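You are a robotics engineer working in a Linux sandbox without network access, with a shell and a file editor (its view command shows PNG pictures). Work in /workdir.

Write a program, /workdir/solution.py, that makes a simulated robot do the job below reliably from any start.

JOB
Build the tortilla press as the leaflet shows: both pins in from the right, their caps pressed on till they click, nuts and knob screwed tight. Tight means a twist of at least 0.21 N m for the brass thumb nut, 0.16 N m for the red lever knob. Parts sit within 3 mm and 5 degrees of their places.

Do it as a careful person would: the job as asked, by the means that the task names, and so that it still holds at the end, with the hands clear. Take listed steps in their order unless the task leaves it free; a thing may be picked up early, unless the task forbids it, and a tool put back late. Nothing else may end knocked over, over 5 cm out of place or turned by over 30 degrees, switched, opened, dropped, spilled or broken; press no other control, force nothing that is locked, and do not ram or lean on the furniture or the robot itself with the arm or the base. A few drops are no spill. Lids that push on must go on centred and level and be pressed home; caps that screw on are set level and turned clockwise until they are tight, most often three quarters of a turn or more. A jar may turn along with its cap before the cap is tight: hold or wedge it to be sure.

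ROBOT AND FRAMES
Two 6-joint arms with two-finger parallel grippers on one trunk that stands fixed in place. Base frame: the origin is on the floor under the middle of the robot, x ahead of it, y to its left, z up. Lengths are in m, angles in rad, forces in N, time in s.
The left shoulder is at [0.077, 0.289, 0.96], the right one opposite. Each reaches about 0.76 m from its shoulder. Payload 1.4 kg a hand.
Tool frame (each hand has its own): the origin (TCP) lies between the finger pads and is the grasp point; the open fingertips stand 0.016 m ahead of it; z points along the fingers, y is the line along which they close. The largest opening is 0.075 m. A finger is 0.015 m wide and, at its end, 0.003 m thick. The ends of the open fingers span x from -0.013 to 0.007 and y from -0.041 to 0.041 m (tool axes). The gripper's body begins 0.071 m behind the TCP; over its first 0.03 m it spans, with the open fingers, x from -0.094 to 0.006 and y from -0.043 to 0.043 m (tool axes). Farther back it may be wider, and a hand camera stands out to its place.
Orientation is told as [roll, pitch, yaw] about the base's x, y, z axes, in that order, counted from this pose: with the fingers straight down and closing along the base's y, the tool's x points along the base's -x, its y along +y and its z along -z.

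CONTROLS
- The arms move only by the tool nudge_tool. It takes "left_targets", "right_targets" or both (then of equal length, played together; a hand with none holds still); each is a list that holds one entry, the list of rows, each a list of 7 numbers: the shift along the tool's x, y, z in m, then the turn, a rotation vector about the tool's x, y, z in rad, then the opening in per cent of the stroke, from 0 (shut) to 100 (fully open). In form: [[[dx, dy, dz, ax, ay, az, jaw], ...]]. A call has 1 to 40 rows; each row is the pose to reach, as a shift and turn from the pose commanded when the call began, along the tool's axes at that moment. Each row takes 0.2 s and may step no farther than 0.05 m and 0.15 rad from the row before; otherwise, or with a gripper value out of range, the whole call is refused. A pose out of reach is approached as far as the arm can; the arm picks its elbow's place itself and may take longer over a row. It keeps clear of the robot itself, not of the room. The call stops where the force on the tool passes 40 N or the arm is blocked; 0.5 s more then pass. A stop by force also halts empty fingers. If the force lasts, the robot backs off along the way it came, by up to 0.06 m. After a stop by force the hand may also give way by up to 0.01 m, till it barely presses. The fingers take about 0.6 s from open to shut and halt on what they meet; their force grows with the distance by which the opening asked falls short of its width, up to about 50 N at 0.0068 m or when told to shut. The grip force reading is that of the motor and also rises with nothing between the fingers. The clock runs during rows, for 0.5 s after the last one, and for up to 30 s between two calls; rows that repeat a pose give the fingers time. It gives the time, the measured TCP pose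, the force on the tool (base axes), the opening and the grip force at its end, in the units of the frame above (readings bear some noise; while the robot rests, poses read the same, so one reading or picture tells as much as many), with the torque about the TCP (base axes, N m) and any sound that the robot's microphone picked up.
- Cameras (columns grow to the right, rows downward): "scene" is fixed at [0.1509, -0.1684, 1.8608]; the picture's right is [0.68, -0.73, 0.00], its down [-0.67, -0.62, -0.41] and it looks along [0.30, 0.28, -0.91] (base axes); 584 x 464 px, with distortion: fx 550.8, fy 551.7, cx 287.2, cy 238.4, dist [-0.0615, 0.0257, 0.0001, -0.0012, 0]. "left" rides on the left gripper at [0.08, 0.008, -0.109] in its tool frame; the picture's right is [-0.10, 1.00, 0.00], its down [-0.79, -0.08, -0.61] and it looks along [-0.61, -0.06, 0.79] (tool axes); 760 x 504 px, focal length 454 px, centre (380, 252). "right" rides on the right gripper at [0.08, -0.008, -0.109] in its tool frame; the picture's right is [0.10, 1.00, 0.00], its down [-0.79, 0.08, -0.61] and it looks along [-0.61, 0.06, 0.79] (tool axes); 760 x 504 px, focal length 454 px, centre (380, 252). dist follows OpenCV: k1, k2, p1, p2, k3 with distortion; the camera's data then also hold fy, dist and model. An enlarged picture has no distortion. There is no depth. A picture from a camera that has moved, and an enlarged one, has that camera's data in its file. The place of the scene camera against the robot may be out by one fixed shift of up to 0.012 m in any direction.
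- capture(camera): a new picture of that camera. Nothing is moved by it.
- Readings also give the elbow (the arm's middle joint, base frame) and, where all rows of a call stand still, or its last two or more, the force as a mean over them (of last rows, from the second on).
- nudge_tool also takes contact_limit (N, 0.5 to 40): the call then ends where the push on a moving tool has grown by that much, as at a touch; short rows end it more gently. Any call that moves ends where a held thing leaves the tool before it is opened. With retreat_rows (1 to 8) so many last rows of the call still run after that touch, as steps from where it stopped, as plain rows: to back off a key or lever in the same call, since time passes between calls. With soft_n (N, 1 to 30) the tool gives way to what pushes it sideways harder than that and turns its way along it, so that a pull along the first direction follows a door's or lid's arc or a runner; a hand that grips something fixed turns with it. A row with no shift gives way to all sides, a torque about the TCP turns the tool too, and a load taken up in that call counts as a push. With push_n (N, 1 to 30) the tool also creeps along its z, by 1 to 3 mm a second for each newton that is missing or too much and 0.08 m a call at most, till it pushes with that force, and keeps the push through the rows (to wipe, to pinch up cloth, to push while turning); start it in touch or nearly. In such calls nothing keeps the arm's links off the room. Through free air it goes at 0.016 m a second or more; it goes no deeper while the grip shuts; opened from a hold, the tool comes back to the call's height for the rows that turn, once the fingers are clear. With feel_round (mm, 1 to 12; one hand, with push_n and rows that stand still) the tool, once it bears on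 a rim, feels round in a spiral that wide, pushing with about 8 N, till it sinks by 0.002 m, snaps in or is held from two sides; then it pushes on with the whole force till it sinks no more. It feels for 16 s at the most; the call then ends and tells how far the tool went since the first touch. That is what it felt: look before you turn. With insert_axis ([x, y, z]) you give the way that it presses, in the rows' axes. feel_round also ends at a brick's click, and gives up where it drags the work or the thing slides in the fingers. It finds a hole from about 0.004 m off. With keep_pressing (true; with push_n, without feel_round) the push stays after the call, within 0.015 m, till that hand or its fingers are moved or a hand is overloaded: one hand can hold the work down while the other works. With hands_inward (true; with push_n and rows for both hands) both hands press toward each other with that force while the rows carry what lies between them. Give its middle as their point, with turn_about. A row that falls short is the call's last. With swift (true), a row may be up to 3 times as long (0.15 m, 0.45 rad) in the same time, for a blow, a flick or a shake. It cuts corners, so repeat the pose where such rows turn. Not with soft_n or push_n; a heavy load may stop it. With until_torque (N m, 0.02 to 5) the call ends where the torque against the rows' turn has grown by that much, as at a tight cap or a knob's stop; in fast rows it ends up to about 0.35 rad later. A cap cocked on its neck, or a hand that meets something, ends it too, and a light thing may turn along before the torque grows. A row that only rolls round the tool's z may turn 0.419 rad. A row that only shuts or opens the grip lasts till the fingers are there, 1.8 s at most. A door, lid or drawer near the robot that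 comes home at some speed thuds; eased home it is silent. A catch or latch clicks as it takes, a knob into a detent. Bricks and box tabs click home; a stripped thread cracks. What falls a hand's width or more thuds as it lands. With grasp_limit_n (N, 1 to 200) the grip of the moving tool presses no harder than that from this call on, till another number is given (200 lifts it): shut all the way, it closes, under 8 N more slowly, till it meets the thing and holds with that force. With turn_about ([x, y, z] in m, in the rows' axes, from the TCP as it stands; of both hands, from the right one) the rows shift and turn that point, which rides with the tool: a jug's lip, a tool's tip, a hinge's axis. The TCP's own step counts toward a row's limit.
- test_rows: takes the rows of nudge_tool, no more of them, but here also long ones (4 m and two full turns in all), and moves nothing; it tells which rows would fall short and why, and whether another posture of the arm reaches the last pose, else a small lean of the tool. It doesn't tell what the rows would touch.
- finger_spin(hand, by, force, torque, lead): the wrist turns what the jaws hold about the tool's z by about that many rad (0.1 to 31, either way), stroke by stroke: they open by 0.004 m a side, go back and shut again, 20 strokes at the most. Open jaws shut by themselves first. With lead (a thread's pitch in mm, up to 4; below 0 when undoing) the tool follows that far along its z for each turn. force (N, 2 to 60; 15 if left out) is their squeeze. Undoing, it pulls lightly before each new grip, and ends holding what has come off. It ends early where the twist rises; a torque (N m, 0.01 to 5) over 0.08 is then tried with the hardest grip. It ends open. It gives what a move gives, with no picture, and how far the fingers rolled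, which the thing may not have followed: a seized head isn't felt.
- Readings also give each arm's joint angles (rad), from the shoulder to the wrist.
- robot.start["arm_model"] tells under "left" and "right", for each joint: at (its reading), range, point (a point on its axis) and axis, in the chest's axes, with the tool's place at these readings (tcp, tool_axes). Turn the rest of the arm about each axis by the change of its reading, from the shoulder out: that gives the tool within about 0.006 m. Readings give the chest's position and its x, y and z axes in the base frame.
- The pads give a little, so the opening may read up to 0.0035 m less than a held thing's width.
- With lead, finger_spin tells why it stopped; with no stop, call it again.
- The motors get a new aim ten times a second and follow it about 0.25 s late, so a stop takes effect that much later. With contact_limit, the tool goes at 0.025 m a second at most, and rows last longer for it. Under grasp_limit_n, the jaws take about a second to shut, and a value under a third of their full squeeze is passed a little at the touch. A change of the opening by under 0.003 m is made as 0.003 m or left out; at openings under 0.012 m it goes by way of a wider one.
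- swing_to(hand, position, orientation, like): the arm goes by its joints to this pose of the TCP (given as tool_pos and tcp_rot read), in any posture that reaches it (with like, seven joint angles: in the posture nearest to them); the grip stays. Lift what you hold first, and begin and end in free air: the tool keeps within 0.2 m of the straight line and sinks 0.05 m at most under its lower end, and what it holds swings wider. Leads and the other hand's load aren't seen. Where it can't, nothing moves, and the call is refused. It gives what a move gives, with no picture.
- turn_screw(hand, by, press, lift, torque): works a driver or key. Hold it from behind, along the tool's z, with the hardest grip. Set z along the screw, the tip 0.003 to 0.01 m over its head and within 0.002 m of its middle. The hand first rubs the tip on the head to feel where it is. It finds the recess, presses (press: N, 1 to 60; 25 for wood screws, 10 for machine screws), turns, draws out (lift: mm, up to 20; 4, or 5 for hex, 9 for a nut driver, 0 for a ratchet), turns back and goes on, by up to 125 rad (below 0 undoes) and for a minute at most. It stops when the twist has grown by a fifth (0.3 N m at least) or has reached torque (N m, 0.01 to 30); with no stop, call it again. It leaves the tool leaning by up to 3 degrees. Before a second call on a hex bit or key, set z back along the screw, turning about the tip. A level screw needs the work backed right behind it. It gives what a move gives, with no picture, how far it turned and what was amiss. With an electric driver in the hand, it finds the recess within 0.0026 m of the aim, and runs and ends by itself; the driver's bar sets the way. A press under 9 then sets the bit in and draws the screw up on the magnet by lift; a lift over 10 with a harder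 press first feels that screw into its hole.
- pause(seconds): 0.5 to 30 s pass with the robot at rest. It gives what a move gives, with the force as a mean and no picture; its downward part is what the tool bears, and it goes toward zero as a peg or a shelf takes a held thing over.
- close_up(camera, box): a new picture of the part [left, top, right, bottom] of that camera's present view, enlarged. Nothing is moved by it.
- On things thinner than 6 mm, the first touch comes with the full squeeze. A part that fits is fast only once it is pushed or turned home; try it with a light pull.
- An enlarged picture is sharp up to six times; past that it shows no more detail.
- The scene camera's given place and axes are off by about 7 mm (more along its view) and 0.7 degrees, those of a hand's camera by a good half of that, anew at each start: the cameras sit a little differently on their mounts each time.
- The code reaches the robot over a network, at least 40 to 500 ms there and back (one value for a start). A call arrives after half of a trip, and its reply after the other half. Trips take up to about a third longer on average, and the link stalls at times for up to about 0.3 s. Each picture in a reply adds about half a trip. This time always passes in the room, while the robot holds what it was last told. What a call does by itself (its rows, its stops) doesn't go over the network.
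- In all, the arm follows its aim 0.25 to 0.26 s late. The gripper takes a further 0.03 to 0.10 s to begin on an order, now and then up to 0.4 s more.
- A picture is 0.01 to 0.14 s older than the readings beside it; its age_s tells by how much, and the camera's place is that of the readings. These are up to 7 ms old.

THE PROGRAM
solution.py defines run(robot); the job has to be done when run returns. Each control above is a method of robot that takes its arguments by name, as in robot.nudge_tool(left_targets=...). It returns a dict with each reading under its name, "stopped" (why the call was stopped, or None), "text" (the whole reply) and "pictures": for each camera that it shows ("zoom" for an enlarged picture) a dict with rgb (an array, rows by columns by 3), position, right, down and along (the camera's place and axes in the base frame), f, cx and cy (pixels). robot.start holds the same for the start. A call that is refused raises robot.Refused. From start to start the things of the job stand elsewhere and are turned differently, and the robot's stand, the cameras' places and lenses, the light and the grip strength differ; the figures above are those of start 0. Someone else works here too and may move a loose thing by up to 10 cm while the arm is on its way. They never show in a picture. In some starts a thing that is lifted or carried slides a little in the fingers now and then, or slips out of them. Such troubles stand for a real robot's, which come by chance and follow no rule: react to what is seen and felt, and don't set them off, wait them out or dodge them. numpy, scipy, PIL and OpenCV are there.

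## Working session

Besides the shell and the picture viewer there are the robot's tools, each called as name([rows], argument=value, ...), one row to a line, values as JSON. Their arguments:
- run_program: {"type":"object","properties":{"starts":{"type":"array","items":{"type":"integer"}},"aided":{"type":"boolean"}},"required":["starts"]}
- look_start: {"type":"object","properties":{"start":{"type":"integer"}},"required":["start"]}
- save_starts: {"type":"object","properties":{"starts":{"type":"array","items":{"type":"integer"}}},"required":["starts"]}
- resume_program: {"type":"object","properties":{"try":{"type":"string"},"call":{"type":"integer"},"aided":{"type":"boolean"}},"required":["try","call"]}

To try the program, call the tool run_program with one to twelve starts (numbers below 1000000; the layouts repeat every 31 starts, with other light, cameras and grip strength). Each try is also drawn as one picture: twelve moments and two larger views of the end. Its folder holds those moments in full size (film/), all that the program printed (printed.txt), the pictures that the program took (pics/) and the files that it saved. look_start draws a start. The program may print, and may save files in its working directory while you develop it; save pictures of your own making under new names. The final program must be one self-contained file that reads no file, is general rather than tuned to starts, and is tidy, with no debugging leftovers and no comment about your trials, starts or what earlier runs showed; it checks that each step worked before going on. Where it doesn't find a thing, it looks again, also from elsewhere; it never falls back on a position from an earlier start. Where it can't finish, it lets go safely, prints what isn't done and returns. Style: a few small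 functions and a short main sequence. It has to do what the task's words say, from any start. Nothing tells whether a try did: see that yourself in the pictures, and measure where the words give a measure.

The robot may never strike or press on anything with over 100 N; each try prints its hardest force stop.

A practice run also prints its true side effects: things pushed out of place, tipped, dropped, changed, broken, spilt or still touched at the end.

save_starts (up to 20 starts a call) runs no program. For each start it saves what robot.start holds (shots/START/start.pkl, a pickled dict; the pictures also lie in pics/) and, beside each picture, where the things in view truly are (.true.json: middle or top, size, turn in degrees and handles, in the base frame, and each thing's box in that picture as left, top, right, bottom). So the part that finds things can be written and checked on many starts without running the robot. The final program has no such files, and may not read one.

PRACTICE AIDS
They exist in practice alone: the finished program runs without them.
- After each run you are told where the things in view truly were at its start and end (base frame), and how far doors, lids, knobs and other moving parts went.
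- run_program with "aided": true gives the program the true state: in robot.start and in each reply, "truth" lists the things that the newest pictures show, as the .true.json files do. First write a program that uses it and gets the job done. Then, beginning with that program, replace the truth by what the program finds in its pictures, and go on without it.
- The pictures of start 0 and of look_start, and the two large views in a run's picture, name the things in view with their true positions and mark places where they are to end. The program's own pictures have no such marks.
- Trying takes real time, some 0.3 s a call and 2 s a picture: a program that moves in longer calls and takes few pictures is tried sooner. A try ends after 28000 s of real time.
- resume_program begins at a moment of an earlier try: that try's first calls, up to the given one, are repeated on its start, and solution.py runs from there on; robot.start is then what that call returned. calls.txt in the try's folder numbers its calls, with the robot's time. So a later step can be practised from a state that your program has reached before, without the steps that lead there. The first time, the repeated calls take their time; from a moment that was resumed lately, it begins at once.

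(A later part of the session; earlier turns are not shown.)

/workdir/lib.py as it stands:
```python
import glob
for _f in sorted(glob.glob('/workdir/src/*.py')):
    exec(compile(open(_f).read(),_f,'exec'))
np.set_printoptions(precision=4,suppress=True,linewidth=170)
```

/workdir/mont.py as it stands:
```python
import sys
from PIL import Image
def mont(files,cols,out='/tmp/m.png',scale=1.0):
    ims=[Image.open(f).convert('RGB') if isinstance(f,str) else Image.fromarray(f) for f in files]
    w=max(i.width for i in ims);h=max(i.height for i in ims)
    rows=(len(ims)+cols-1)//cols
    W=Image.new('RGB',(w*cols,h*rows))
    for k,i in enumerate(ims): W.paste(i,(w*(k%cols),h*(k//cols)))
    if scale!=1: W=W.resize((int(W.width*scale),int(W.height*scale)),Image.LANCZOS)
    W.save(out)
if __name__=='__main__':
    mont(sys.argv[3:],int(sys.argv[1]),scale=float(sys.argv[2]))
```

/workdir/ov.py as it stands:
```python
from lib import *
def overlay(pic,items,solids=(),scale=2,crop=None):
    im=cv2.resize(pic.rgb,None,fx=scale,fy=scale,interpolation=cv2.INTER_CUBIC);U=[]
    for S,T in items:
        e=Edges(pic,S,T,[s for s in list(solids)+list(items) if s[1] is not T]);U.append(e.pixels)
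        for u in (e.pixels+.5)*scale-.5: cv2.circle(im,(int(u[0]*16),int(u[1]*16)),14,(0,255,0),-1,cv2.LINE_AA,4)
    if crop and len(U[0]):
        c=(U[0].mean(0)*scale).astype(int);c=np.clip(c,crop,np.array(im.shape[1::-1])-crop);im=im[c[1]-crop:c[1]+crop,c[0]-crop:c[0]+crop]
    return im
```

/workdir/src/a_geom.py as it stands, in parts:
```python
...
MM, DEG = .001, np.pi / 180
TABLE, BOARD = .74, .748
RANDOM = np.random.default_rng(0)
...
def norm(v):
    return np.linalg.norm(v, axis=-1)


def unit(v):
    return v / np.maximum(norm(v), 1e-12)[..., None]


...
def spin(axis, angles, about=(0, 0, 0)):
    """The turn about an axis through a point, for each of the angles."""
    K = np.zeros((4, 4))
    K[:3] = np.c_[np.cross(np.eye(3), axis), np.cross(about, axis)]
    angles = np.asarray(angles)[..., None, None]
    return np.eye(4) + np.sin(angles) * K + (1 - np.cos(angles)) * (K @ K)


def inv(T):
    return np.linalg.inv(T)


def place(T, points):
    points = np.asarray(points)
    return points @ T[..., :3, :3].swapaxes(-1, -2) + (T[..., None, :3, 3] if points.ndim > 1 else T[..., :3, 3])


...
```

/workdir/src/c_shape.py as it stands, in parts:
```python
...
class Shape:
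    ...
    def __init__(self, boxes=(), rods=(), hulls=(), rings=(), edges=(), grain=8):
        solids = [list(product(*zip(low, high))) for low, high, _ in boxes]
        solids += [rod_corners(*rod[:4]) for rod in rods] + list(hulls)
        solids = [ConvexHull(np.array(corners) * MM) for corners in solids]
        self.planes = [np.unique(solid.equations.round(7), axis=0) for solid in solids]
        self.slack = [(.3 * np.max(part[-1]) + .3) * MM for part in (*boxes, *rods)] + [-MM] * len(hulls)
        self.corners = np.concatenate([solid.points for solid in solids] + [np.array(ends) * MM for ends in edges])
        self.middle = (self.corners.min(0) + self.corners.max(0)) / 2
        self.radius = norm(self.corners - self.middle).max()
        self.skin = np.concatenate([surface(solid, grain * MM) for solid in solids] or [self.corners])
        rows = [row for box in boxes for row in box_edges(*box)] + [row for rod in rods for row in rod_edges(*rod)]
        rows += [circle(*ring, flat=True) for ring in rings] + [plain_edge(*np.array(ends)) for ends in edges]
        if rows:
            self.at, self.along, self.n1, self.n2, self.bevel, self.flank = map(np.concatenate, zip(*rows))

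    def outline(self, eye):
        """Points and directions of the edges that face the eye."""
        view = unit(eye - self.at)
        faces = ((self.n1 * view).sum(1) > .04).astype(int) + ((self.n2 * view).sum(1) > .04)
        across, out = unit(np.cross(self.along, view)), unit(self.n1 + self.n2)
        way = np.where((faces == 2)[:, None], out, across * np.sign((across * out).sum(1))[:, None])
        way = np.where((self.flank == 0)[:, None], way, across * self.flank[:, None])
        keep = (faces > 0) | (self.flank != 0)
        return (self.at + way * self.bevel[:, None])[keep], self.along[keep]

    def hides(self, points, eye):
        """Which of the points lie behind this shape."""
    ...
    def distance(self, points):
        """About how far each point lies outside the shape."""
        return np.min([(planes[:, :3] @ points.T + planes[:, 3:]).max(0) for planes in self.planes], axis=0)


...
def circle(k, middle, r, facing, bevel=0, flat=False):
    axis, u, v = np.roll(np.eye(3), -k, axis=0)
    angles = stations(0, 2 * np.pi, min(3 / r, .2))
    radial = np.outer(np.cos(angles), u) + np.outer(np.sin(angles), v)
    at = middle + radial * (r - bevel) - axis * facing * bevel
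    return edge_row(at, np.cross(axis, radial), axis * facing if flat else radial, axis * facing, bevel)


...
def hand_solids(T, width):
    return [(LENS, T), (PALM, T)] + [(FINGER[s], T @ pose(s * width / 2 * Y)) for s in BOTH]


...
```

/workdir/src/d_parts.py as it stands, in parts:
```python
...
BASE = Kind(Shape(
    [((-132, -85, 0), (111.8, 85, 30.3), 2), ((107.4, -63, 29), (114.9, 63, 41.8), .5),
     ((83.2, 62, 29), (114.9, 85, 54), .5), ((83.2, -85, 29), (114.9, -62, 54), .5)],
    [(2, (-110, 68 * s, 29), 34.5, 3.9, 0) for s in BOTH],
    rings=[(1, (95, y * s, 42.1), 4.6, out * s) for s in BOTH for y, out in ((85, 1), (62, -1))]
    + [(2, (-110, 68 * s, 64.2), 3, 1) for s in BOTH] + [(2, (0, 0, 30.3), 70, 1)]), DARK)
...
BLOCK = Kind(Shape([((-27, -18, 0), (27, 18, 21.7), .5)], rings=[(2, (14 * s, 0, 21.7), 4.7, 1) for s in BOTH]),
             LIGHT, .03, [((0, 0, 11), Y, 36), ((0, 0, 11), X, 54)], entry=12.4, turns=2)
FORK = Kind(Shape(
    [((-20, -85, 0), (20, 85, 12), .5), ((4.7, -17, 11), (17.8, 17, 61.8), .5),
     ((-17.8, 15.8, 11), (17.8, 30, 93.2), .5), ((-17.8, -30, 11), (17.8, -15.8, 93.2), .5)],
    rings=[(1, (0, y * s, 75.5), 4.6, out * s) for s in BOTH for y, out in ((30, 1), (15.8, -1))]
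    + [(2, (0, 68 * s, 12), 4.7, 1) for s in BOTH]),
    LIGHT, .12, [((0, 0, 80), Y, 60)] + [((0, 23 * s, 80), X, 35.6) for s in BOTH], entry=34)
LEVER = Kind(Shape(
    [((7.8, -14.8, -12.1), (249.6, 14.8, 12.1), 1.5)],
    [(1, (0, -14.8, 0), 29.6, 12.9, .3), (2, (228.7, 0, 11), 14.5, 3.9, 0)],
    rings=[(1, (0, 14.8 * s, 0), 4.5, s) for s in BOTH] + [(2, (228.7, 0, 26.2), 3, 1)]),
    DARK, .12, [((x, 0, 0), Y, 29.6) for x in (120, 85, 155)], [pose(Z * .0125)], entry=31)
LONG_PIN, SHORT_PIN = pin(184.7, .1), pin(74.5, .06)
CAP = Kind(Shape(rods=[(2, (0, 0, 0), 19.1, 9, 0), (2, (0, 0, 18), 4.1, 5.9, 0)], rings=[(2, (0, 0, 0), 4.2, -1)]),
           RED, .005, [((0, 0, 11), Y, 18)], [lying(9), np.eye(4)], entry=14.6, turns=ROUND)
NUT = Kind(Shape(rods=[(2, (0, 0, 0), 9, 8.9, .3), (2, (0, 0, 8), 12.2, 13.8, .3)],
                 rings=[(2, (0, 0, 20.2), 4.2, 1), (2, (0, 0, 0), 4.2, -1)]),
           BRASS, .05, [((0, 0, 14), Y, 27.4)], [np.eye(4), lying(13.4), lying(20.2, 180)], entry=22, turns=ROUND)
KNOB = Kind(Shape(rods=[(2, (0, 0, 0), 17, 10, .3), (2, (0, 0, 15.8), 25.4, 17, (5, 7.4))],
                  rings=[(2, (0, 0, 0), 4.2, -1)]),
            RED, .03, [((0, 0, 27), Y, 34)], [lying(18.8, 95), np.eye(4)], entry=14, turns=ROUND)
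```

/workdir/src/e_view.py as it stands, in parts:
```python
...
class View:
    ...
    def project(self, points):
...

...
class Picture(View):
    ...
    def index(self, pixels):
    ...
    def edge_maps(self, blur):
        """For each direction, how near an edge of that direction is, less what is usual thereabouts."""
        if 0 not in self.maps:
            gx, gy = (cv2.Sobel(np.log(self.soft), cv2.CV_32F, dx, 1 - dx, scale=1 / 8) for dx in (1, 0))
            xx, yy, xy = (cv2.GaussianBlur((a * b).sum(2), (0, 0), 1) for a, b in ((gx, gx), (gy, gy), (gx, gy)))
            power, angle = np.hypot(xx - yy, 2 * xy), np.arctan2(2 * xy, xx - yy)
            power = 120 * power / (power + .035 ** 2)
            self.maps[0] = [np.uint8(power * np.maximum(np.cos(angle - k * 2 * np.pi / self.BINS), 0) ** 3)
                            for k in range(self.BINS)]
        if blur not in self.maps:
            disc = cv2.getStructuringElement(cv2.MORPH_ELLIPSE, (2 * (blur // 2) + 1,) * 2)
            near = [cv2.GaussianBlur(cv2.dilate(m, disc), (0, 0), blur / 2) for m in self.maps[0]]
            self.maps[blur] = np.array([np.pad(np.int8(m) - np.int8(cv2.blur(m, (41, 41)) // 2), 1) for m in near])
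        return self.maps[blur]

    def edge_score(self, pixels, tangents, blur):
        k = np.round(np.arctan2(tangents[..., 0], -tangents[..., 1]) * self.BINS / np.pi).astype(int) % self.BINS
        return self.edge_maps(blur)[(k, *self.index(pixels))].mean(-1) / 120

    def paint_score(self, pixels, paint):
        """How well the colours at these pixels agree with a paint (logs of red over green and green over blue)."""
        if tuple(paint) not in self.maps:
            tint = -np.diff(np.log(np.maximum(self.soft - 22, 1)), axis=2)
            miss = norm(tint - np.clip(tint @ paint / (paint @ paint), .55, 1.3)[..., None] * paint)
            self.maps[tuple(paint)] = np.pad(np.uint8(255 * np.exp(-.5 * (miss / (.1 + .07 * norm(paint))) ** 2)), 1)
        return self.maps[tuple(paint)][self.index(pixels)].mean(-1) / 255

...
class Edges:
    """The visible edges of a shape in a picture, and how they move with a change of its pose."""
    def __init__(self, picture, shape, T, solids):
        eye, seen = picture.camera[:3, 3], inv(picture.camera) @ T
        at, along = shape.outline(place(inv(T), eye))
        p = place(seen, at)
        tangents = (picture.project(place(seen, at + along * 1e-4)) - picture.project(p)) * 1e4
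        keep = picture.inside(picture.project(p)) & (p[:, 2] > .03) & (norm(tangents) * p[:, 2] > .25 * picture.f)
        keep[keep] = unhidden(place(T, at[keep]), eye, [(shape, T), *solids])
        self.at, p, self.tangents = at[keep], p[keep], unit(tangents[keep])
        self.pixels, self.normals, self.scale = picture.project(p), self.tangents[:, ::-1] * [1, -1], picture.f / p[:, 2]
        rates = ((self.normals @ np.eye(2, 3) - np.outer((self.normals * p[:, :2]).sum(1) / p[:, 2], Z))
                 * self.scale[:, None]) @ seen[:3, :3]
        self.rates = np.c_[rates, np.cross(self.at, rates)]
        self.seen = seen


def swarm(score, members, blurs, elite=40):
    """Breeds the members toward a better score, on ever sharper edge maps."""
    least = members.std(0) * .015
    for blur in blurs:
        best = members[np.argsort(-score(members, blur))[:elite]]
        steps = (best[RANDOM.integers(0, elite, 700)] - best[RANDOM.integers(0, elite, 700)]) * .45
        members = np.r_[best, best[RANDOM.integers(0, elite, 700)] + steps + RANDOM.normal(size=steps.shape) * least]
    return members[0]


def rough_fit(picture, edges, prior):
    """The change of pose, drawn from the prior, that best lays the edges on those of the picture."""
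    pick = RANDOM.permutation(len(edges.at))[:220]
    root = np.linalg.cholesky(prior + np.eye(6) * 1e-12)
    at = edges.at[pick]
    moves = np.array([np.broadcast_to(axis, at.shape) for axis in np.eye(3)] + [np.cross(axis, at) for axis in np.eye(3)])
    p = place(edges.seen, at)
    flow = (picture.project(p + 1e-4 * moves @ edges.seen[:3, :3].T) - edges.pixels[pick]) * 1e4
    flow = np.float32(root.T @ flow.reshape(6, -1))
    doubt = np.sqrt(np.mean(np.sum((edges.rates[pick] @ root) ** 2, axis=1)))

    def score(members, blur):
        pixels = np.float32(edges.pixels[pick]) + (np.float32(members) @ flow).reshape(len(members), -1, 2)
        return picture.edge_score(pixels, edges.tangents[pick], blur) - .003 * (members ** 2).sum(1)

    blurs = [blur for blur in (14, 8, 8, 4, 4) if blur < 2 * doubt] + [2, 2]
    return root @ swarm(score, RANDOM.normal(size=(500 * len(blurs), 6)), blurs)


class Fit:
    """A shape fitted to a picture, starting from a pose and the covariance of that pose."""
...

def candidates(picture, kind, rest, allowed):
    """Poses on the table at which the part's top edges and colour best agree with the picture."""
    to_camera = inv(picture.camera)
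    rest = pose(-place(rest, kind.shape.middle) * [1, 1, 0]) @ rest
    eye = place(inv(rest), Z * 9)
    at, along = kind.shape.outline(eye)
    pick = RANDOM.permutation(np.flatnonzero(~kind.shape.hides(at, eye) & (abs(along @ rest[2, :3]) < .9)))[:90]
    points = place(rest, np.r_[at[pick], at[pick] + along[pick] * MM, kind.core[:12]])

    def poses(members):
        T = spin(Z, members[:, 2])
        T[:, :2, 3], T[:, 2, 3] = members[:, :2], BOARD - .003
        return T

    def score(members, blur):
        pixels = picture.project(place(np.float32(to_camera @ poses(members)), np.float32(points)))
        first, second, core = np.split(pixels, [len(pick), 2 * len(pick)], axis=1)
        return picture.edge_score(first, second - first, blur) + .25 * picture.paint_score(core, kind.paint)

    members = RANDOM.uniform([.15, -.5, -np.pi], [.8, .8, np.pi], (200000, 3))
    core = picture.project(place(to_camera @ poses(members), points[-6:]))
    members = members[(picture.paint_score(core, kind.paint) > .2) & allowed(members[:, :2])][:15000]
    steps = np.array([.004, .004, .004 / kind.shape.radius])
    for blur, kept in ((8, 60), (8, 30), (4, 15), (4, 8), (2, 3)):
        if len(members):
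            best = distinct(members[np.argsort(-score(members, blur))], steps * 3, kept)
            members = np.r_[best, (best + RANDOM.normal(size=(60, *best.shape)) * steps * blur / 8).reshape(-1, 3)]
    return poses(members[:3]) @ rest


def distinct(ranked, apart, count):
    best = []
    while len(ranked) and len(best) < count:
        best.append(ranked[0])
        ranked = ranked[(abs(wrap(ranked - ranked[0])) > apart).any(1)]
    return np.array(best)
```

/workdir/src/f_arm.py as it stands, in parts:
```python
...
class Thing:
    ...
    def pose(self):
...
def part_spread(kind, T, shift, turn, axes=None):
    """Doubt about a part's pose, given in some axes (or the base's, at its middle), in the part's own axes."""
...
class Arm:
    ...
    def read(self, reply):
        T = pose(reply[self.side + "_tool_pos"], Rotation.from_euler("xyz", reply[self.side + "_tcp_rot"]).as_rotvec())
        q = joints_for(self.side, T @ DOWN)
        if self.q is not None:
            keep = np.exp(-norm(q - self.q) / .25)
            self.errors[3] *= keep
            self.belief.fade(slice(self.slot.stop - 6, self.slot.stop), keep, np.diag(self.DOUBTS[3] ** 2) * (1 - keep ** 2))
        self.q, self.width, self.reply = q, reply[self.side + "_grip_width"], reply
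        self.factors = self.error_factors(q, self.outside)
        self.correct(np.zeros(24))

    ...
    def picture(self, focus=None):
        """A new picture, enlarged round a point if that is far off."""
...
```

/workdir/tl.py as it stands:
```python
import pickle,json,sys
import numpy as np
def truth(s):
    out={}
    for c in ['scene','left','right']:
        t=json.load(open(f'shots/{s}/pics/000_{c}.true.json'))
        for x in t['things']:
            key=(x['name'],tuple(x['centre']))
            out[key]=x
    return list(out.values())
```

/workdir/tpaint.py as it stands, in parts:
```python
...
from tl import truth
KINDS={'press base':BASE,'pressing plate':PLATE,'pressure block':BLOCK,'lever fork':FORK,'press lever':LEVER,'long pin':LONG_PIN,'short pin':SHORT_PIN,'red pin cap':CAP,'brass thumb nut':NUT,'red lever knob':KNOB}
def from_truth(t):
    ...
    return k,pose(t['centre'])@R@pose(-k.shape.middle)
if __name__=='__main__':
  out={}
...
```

```bash
cd /workdir && python - <<'E'
s=open('src/e_view.py').read()
i=s.index('def candidates(');j=s.index('def distinct(')
new='''def candidates(picture, kind, rest, allowed):
    """Poses on the table at which the part's top edges and colour best agree with the picture."""
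    to_camera = inv(picture.camera)
    rest = pose(-place(rest, kind.shape.middle) * [1, 1, 0] + Z * (BOARD - .002)) @ rest
    eye = place(inv(rest), Z * 9)
    at, along = kind.shape.outline(eye)
    seen = ~kind.shape.hides(at, eye) & (abs(along @ rest[2, :3]) < .9)
    at, along = place(rest, at[seen]), along[seen] @ rest[:3, :3].T
    rarity = 1 / np.sqrt((abs(along @ along.T) > .9).sum(1))
    pick = RANDOM.choice(len(at), min(len(at), 90), replace=False, p=rarity / rarity.sum())
    core = place(rest, kind.core[:12])
    points = np.float32(np.r_[at[pick], at[pick] + along[pick] * MM, core])

    def poses(members):
        T = spin(Z, members[:, 2])
        T[:, :2, 3] = members[:, :2]
        return T

    def score(members, blur):
        first, second, inner = np.split(picture.project(place(np.float32(to_camera @ poses(members)), points)),
                                        [len(pick), 2 * len(pick)], axis=1)
        return picture.edge_score(first, second - first, blur) + .25 * picture.paint_score(inner, kind.paint)

    k = RANDOM.integers(0, len(at), 120000)
    spots, headings = picture.edges_on_levels(at[k, 2])
    turns = headings - np.arctan2(along[k, 1], along[k, 0]) + np.pi * (k % 2)
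    members = np.c_[spots - (spin(Z, turns) @ np.c_[at[k], 0 * k, ][..., None])[:, :2, 0], turns]
    members = members[allowed(members[:, :2])]
    members = members[picture.paint_score(picture.project(place(to_camera @ poses(members), core[:6])), kind.paint) > .15][:10000]
    steps = np.array([.004, .004, .004 / kind.shape.radius])
    for blur, kept in ((8, 50), (4, 30), (4, 15), (4, 8), (2, 4), (2, 3)):
        if len(members):
            best = distinct(members[np.argsort(-score(members, blur))], steps * 3, kept)
            moves = spin(Z, best[:, 2])[:, :3, :3] @ (RANDOM.normal(size=(60, *best.shape)) * steps * blur / 8)[..., None]
            moves[:20] = np.stack([np.cos(best[:, 2]), np.sin(best[:, 2]), 0 * best[:, 2]], 1)[..., None] * RANDOM.normal(size=(20, len(best), 1, 1)) * kind.shape.radius / 4
            moves[:5, :, 2] = np.pi
            members = np.r_[best, best + [0, 0, np.pi], (best + moves[..., 0]).reshape(-1, 3)]
    return poses(members[:3]) @ rest


'''
s=s[:i]+new+s[j:]
s=s.replace('''            self.maps[0] = [''','''            self.ridges = np.argwhere((power > 40) & ((power == cv2.dilate(power, np.ones((1, 3)))) | (power == cv2.dilate(power, np.ones((3, 1))))))
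            self.angle = cv2.phase(*(cv2.GaussianBlur(a, (0, 0), 2) for a in (xx - yy, 2 * xy))) / 2
            self.maps[0] = [''')
s=s.replace('''    def paint_score(''','''    def edges_on_levels(self, heights):
        """Random points of the picture's edges, and the headings there, were they to lie at these heights."""
        self.edge_maps(2)
        rows, columns = self.ridges[RANDOM.integers(0, len(self.ridges), len(heights))].T
        angles, ends = self.angle[rows, columns], []
        for k in (0, 1):
            rays = np.c_[(np.c_[columns - k * np.sin(angles), rows + k * np.cos(angles)] - self.centre) / self.f, 1 + 0 * rows] @ self.camera[:3, :3].T
            ends.append(self.camera[:2, 3] + rays[:, :2] * ((heights - self.camera[2, 3]) / np.minimum(rays[:, 2], -.01))[:, None])
        return ends[0], np.arctan2(*(ends[1] - ends[0]).T[::-1])

    def paint_score(''')
open('src/e_view.py','w').write(s)
E
cat > tfind.py <<'E'
from tpaint import *
import time,sys,glob
def load(s):
    f=glob.glob(f'runs/0[01][09]_start{s}/log.pkl')[0]
    T,log=pickle.load(open(f,'rb'))
    things=[]
    for t in T:
        if t['name'] in KINDS and not any(n==t['name'] and norm(place(P,KINDS[n].shape.middle)-t['centre'])<.005 for n,P in things): things.append((t['name'],from_truth(t)[1]))
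    pics=[]
    for e in log:
        p=Picture(e['pic'],e['camera']);p.blockers=hand_solids(e['tool'],e['reply'][e['side']+'_grip_width'])[1:];pics.append(p)
    return things,pics
def error(k,P,true):
    pts=np.array([k.shape.middle+[0,0,.02],k.shape.middle+[.02,0,0]*np.array(not k.is_round),k.shape.middle])
    def e(Q):
        d=place(P,pts)-place(Q,pts);return max(norm(d[2])/2,norm(d[:2]-d[2]).max()*2)
    return min(e(Q@L) for Q in true for L in k.likes)
def run(s):
    things,pics=load(s);res={}
    bx=[P for n,P in things if n=='press base'][0][0,3]
    for ip,pic in enumerate(pics):
        C=pic.camera;hand=pic.blockers
        for name,k in KINDS.items():
            true=[P for n,P in things if n==name]
            others=[(KINDS[n].shape,P) for n,P in things if n!=name and KINDS[n].shape.radius>k.shape.radius]
            def full(P): return max(1,len(Edges(Wide(C),k.shape,P,[]).at))
            vis=max(len(Edges(pic,k.shape,P,hand+others).at)/full(P) for P in true)
            def allowed(xy):
                ok=(xy[:,0]<bx+.17)&(xy[:,0]>.15)&(abs(xy[:,1]-.1)<.65)
                for S,P in others: ok[ok]&=S.distance(place(inv(P),np.c_[xy[ok],np.full(ok.sum(),.756)]))>.004
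                return ok
            t0=time.time();fits=[]
            for rest in k.rests[:2 if k is NUT else 1]:
              for P in candidates(pic,k,rest,allowed):
                fit=Fit(pic,k.shape,P,part_spread(k,P,[4,4,5],[5,5,2] if k in(BLOCK,LEVER,KNOB) else 2),hand+others)
                if fit.count:
                    e=Edges(pic,k.shape,fit.pose,hand+others)
                    if len(e.at)<10: continue
                    u=pic.project(place(e.seen,k.core));col=pic.paint_score(u,k.paint)
                    fits.append((fit.share,len(e.at)/full(fit.pose),col,pic.edge_score(e.pixels,e.tangents,2),error(k,fit.pose,true),fit.pose))
            res.setdefault(name,[]).append((vis,time.time()-t0,fits))
        pic.maps={}
    return res
class Wide(View):
    def inside(self,p): return np.ones(len(p),bool)
if __name__=='__main__':
    for s in sys.argv[1:]: pickle.dump(run(int(s)),open(f'/tmp/find_{s}.pkl','wb'))
E
cat > tfind2.py <<'E'
import pickle,glob,numpy as np
np.set_printoptions(precision=2,suppress=True,linewidth=200)
R={int(f[10:-4]):pickle.load(open(f,'rb')) for f in glob.glob('/tmp/find_*.pkl') if f[10:-4].isdigit()}
def sc(f): return (f[3]+.25*f[2]+.3*f[0])*min(1,f[1]/.8)**.5
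for name in R[0]:
    hit=n=0;T=[];G=[];B=[]
    for s in sorted(R):
        g=b=0
        for vis,t,fits in R[s][name]:
            T.append(t)
            if vis>.75: n+=1;hit+=any(f[4]<.011 for f in fits)
            for f in fits:
                if f[4]<.011: g=max(g,sc(f))
                else: b=max(b,sc(f))
        G.append(g);B.append(b)
    print(name,hit,n,'t',np.mean(T).round(2));print('   ',np.array(G));print('   ',np.array(B))
E
rm -f /tmp/find_*; export OMP_NUM_THREADS=1; time (python tfind.py 0 1 2 3 6 7 & python tfind.py 8 9 10 11 14 15; wait); python tfind2.py
```

```text
press base 17 18 t 0.41
    [1.09 1.14 0.95 1.12 1.12 1.13 1.1  1.12 1.07 1.16 1.11 1.15]
    [1.12 0.49 0.6  0.66 0.47 0.58 0.61 0.67 0.63 0.7  0.6  0.65]
pressing plate 23 24 t 0.32
    [1.04 1.1  1.05 1.07 1.   1.05 1.08 1.06 1.11 1.08 1.05 1.04]
    [0.69 0.76 0.78 0.77 0.66 0.7  0.72 0.74 0.75 0.71 0.7  0.69]
pressure block 38 38 t 0.31
    [1.27 1.25 1.23 1.27 1.24 1.29 1.21 1.22 1.24 1.26 1.22 1.29]
    [0.78 0.71 0.7  0.72 0.88 0.8  0.75 0.83 0.85 0.94 0.72 0.94]
lever fork 19 19 t 0.33
    [1.08 1.12 1.1  1.14 1.1  1.12 1.02 1.08 1.03 1.12 1.16 1.17]
    [1.02 1.05 1.06 1.11 1.06 1.08 0.99 1.04 0.98 1.07 1.08 1.16]
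press lever 28 28 t 0.3
    [1.1  1.14 1.19 1.1  1.08 1.07 1.18 1.14 1.17 1.06 1.11 1.22]
    [0.97 1.1  1.09 0.88 1.09 0.99 1.01 0.96 0.92 1.   1.   1.07]
long pin 12 19 t 0.26
    [0.93 1.09 1.09 1.07 0.98 0.99 1.03 0.93 0.   0.   1.09 1.  ]
    [0.91 1.07 1.14 1.   0.99 0.94 0.93 0.98 1.   1.   1.09 0.92]
short pin 26 33 t 0.27
    [0.9  1.04 1.04 1.07 1.01 1.04 1.   0.94 0.96 1.01 1.06 0.99]
    [0.95 0.92 1.   0.95 0.96 0.91 0.91 0.9  0.94 0.91 0.94 0.87]
red pin cap 17 27 t 0.21
    [1.   1.07 0.   1.   1.15 1.02 0.94 0.   0.97 1.07 1.02 1.06]
    [1.01 0.99 0.96 0.99 1.07 1.04 0.97 0.89 0.92 1.04 1.01 1.04]
brass thumb nut 39 40 t 0.42
    [1.24 1.22 1.26 1.27 1.28 1.25 1.21 1.27 1.27 1.28 1.28 1.28]
    [1.22 0.73 0.76 0.82 0.86 0.89 0.82 0.81 0.86 1.04 0.87 0.78]
red lever knob 17 17 t 0.2
    [1.02 1.02 1.11 0.98 1.1  1.   1.05 1.08 0.97 1.   0.95 1.02]
    [0.84 0.72 0.83 0.71 0.73 0.89 0.77 0.77 0.78 0.86 0.74 0.74]
real	2m10.072s
user	4m8.348s
sys	0m6.311s
```

```bash
cd /workdir && cat > /tmp/v.py <<'E'
import sys; sys.path.insert(0,'/workdir')
from tfind import *
from ov import overlay
from mont import mont
def sc(f): return (f[3]+.25*f[2]+.3*f[0])*min(1,f[1]/.8)**.5
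ims=[]
for s,name in [(0,'press base'),(10,'long pin'),(11,'long pin'),(2,'long pin'),(2,'red pin cap'),(9,'red pin cap'),(0,'brass thumb nut'),(15,'lever fork'),(1,'press lever'),(0,'short pin'),(11,'brass thumb nut'),(6,'red pin cap')]:
    R=pickle.load(open(f'/tmp/find_{s}.pkl','rb'))[name];things,pics=load(s)
    ip,f=max(((ip,f) for ip,(v,t,fs) in enumerate(R) for f in fs if f[4]>=.011),key=lambda x:sc(x[1]))
    k=KINDS[name];print(s,name,ip,np.round(f[:5],3),place(f[5],k.shape.middle),[place(P,k.shape.middle) for n,P in things if n==name])
    big=k.shape.radius>.06
    ims.append(overlay(pics[ip],[(k.shape,f[5])],pics[ip].blockers,1 if k is BASE else 1.5 if big else 3,190))
mont(ims,4)
E
python /tmp/v.py
```

```text
0 press base 0 [0.773 0.986 0.946 0.656 0.013] [0.5244 0.135  0.7489] [array([0.536, 0.133, 0.772])]
10 long pin 1 [0.685 1.    0.947 0.553 0.315] [0.1933 0.5091 0.7395] [array([ 0.415, -0.081,  0.764])]
11 long pin 5 [0.593 0.857 0.9   0.595 0.129] [ 0.2681 -0.011   0.7384] [array([ 0.515, -0.081,  0.764])]
2 long pin 4 [0.792 0.823 0.933 0.671 0.219] [0.3423 0.132  0.7485] [array([ 0.57 , -0.242,  0.764])]
2 red pin cap 5 [0.676 1.    0.773 0.567 0.08 ] [ 0.5106 -0.3315  0.7566] [array([ 0.509, -0.27 ,  0.757]), array([ 0.508, -0.325,  0.757])]
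9 red pin cap 6 [0.681 1.    0.631 0.523 0.08 ] [ 0.4651 -0.2158  0.7574] [array([ 0.454, -0.16 ,  0.757]), array([ 0.454, -0.215,  0.757])]
0 brass thumb nut 0 [0.766 1.    0.946 0.752 0.013] [ 0.3908 -0.004   0.7441] [array([ 0.408, -0.018,  0.758]), array([ 0.4  , -0.096,  0.758])]
15 lever fork 5 [0.794 1.    0.872 0.705 0.08 ] [ 0.6363 -0.222   0.7886] [array([ 0.633, -0.22 ,  0.795])]
1 press lever 3 [0.776 0.808 0.939 0.632 0.08 ] [0.442  0.4517 0.7604] [array([0.435, 0.448, 0.768])]
0 short pin 4 [0.729 0.873 0.957 0.497 0.035] [ 0.5612 -0.1164  0.7519] [array([ 0.505, -0.075,  0.764])]
11 brass thumb nut 5 [0.673 1.    0.893 0.611 0.056] [0.3273 0.0051 0.751 ] [array([0.327, 0.005, 0.753]), array([ 0.369, -0.069,  0.758])]
6 red pin cap 5 [0.705 1.    0.937 0.629 0.08 ] [ 0.5094 -0.167   0.7515] [array([ 0.504, -0.11 ,  0.757]), array([ 0.504, -0.165,  0.757])]
```

View /tmp/m.png

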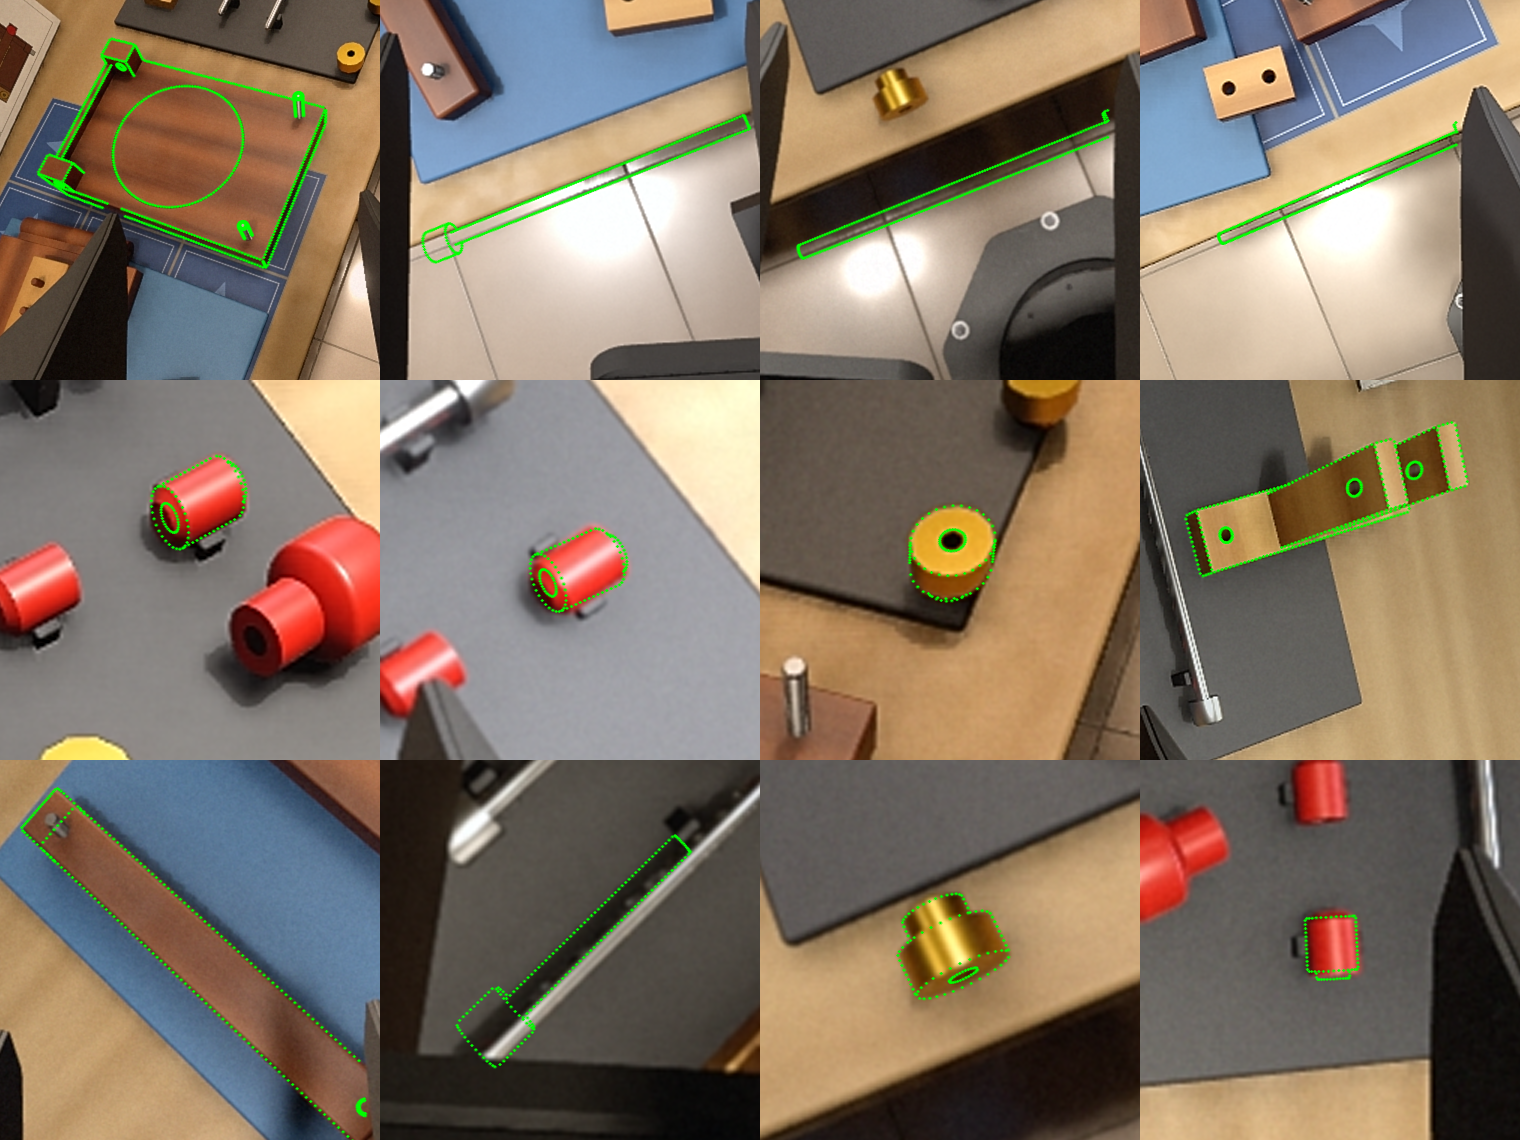

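```bash
cd /workdir && python - <<'E'
s=open('src/c_shape.py').read()
s=s.replace('''self.bevel, self.flank = map(np.concatenate, zip(*rows))
''','''self.bevel, self.flank = map(np.concatenate, zip(*rows))
            self.weight = np.concatenate([np.full(len(row[0]), len(row[0]) ** -.7) for row in rows])
''')
s=s.replace('"""Points and directions of the edges that face the eye."""','"""Points, directions and weights of the edges that face the eye; short edges tell the most."""')
s=s.replace('self.bevel[:, None])[keep], self.along[keep]','self.bevel[:, None])[keep], self.along[keep], self.weight[keep]')
open('src/c_shape.py','w').write(s)
s=open('src/e_view.py').read()
s=s.replace('''        return self.edge_maps(blur)[(k, *self.index(pixels))].mean(-1) / 120''','''        return self.edge_maps(blur)[(k, *self.index(pixels))] * np.float32(1 / 120)''')
s=s.replace("at, along = shape.outline(place(inv(T), eye))","at, along, weights = shape.outline(place(inv(T), eye))")
s=s.replace("self.at, p, self.tangents = at[keep], p[keep], unit(tangents[keep])","self.at, p, self.tangents, self.weights = at[keep], p[keep], unit(tangents[keep]), weights[keep]")
s=s.replace("pick = RANDOM.permutation(len(edges.at))[:220]","pick = sample(edges.weights, 220)")
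s=s.replace("picture.edge_score(pixels, edges.tangents[pick], blur) -","picture.edge_score(pixels, edges.tangents[pick], blur).mean(1) -")
s=s.replace("def swarm(",'''def sample(weights, count):
    return np.searchsorted(np.cumsum(weights), (np.arange(count) + .5) / count * weights.sum())


def swarm(''')
s=s.replace("    at, along = kind.shape.outline(eye)\n","    at, along, weights = kind.shape.outline(eye)\n")
s=s.replace('''    rarity = 1 / np.sqrt((abs(along @ along.T) > .9).sum(1))
    pick = RANDOM.choice(len(at), min(len(at), 90), replace=False, p=rarity / rarity.sum())
''','''    pick = np.unique(sample(weights[seen], 90))
''')
s=s.replace("picture.edge_score(first, second - first, blur) +","picture.edge_score(first, second - first, blur).mean(1) +")
open('src/e_view.py','w').write(s)
s=open('tfind.py').read()
s=s.replace("pic.edge_score(e.pixels,e.tangents,2)","np.average(pic.edge_score(e.pixels,e.tangents,2),weights=e.weights)").replace("len(e.at)/full(fit.pose)","e.weights.sum()/full(fit.pose)").replace("max(1,len(Edges(Wide(C),k.shape,P,[]).at))","max(.1,Edges(Wide(C),k.shape,P,[]).weights.sum())").replace("len(Edges(pic,k.shape,P,hand+others).at)/full(P)","Edges(pic,k.shape,P,hand+others).weights.sum()/full(P)")
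s=s.replace("for Q in true for L in k.likes)","for Q in true for L in [*k.likes,*([pose(k.shape.middle)@pose(turn=(X if k.is_round else Z)*np.pi)@pose(-k.shape.middle)] if k in(CAP,FORK,LEVER) else [])])").replace("norm(d[2])/2","norm(d[2])/3")
open('tfind.py','w').write(s)
s=open('tfind2.py').read()
s=s.replace("+.3*f[0]","")
open('tfind2.py','w').write(s)
E
export OMP_NUM_THREADS=1; time (python tfind.py 0 1 2 3 6 7 & python tfind.py 8 9 10 11 14 15; wait); python tfind2.py
```

```text
press base 15 15 t 0.42
    [0.87 0.92 0.7  0.85 0.89 0.89 0.87 0.87 0.83 0.92 0.89 0.9 ]
    [0.53 0.46 0.45 0.53 0.57 0.55 0.53 0.59 0.43 0.51 0.45 0.52]
pressing plate 25 25 t 0.33
    [0.81 0.87 0.82 0.84 0.77 0.83 0.87 0.85 0.87 0.86 0.83 0.8 ]
    [0.46 0.53 0.62 0.54 0.4  0.45 0.5  0.53 0.53 0.47 0.47 0.4 ]
pressure block 36 36 t 0.33
    [1.01 0.99 0.98 1.03 0.98 1.05 0.98 0.97 0.99 1.01 0.97 1.03]
    [0.58 0.81 0.47 0.77 0.59 0.66 0.56 0.58 0.62 0.67 0.6  0.74]
lever fork 19 19 t 0.33
    [0.84 0.91 0.86 0.89 0.86 0.87 0.78 0.84 0.78 0.87 0.92 0.9 ]
    [0.59 0.47 0.46 0.49 0.54 0.43 0.53 0.59 0.53 0.52 0.5  0.63]
press lever 25 26 t 0.31
    [0.83 0.86 0.89 0.86 0.81 0.84 0.94 0.9  0.94 0.84 0.85 0.91]
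    [0.51 0.61 0.57 0.6  0.62 0.53 0.43 0.62 0.57 0.7  0.53 0.61]
long pin 16 19 t 0.26
    [0.78 0.82 0.82 0.77 0.69 0.76 0.76 0.66 0.69 0.   0.81 0.73]
    [0.65 0.69 0.72 0.67 0.73 0.68 0.68 0.59 0.65 0.   0.71 0.66]
short pin 24 33 t 0.27
    [0.68 0.79 0.82 0.84 0.78 0.79 0.74 0.72 0.76 0.8  0.84 0.76]
    [0.66 0.73 0.69 0.73 0.71 0.74 0.67 0.62 0.69 0.68 0.69 0.71]
red pin cap 24 27 t 0.23
    [0.78 0.74 0.72 0.73 0.85 0.78 0.68 0.   0.73 0.78 0.78 0.74]
    [0.45 0.53 0.53 0.57 0.63 0.57 0.69 0.69 0.52 0.53 0.66 0.5 ]
brass thumb nut 38 38 t 0.47
    [1.02 0.98 1.03 1.03 1.04 1.02 0.97 1.03 1.04 1.05 1.05 1.05]
    [0.71 0.66 0.56 0.66 0.71 0.67 0.68 0.64 0.73 0.87 0.73 0.63]
red lever knob 17 17 t 0.23
    [0.77 0.83 0.87 0.79 0.9  0.8  0.9  0.89 0.76 0.82 0.68 0.82]
    [0.61 0.6  0.66 0.51 0.59 0.68 0.52 0.58 0.53 0.59 0.55 0.53]
real	2m16.369s
user	4m21.587s
sys	0m6.613s
```

```bash
cd /workdir && cat > ov.py <<'E'
from lib import *
def overlay(pic,items,solids=(),scale=2,crop=None,at=None):
    im=cv2.resize(pic.rgb,None,fx=scale,fy=scale,interpolation=cv2.INTER_CUBIC);U=[]
    for S,T in items:
        e=Edges(pic,S,T,[s for s in list(solids)+list(items) if s[1] is not T]);U.append(e.pixels)
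        for u,v in zip((e.pixels+.5)*scale-.5,pic.edge_score(e.pixels,e.tangents,2)): cv2.circle(im,(int(u[0]*16),int(u[1]*16)),14,(0,255,0) if v>.35 else (255,0,255),-1,cv2.LINE_AA,4)
    if crop:
        c=U[0].mean(0) if at is None and len(U[0]) else pic.project(place(inv(pic.camera),at if at is not None else items[0][1][:3,3]))
        c=np.clip((c*scale).astype(int),crop,np.array(im.shape[1::-1])-crop);im=im[c[1]-crop:c[1]+crop,c[0]-crop:c[0]+crop]
    return im
E
cat > /tmp/v.py <<'E'
import sys; sys.path.insert(0,'/workdir')
from tfind import *
from ov import overlay
from mont import mont
def sc(f): return (f[3]+.25*f[2])*min(1,f[1]/.8)**.5
ims=[]
for s,name,good in [(3,'short pin',1),(0,'short pin',1),(9,'short pin',1),(7,'short pin',0),(2,'red pin cap',1),(8,'red pin cap',1),(9,'red pin cap',0),(14,'red lever knob',1),(11,'long pin',2),(9,'long pin',1),(6,'long pin',0),(1,'short pin',0)]:
    R=pickle.load(open(f'/tmp/find_{s}.pkl','rb'))[name];things,pics=load(s);k=KINDS[name]
    if good==2: ip=6;f=[0]*5+[[P for n,P in things if n==name][0]]
    else: ip,f=max(((ip,f) for ip,(v,t,fs) in enumerate(R) for f in fs if (f[4]<.011)==good),key=lambda x:sc(x[1]))
    print(s,name,ip,np.round(f[:5],3),place(f[5],k.shape.middle),[place(P,k.shape.middle) for n,P in things if n==name])
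    big=k.shape.radius>.06
    ims.append(overlay(pics[ip],[(k.shape,f[5])],pics[ip].blockers,1.3 if big else 3 if k is SHORT_PIN else 5,190))
mont(ims,4)
E
python /tmp/v.py
```

```text
3 short pin 6 [0.784 1.    0.893 0.612 0.001] [ 0.4062 -0.1195  0.7613] [array([ 0.405, -0.121,  0.764])]
0 short pin 5 [0.764 1.    0.948 0.439 0.004] [ 0.4988 -0.0804  0.7572] [array([ 0.505, -0.075,  0.764])]
9 short pin 6 [0.761 1.    0.793 0.523 0.005] [ 0.462  -0.0694  0.7523] [array([ 0.455, -0.071,  0.764])]
7 short pin 0 [0.423 0.857 0.992 0.489 0.153] [0.2959 0.338  0.7489] [array([ 0.505, -0.071,  0.764])]
2 red pin cap 5 [0.72  1.    0.724 0.54  0.006] [ 0.5121 -0.3337  0.7539] [array([ 0.509, -0.27 ,  0.757]), array([ 0.508, -0.325,  0.757])]
8 red pin cap 4 [0.691 0.883 0.776 0.491 0.003] [ 0.4546 -0.1165  0.7532] [array([ 0.454, -0.11 ,  0.757]), array([ 0.454, -0.165,  0.757])]
9 red pin cap 5 [0.572 0.669 0.984 0.513 0.028] [ 0.3968 -0.1689  0.7602] [array([ 0.454, -0.16 ,  0.757]), array([ 0.454, -0.215,  0.757])]
14 red lever knob 5 [0.737 1.    0.776 0.488 0.009] [ 0.2701 -0.2235  0.7561] [array([ 0.267, -0.217,  0.765])]
11 long pin 6 [0 0 0 0 0] [ 0.515 -0.081  0.764] [array([ 0.515, -0.081,  0.764])]
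9 long pin 6 [0.72  1.    0.766 0.465 0.006] [ 0.5271 -0.1328  0.7508] [array([ 0.515, -0.131,  0.764])]
6 long pin 4 [0.601 1.    0.818 0.526 0.08 ] [ 0.5801 -0.0817  0.7441] [array([ 0.565, -0.08 ,  0.764])]
1 short pin 0 [0.535 1.    0.97  0.49  0.167] [0.3301 0.3728 0.7468] [array([ 0.405, -0.121,  0.764])]
```

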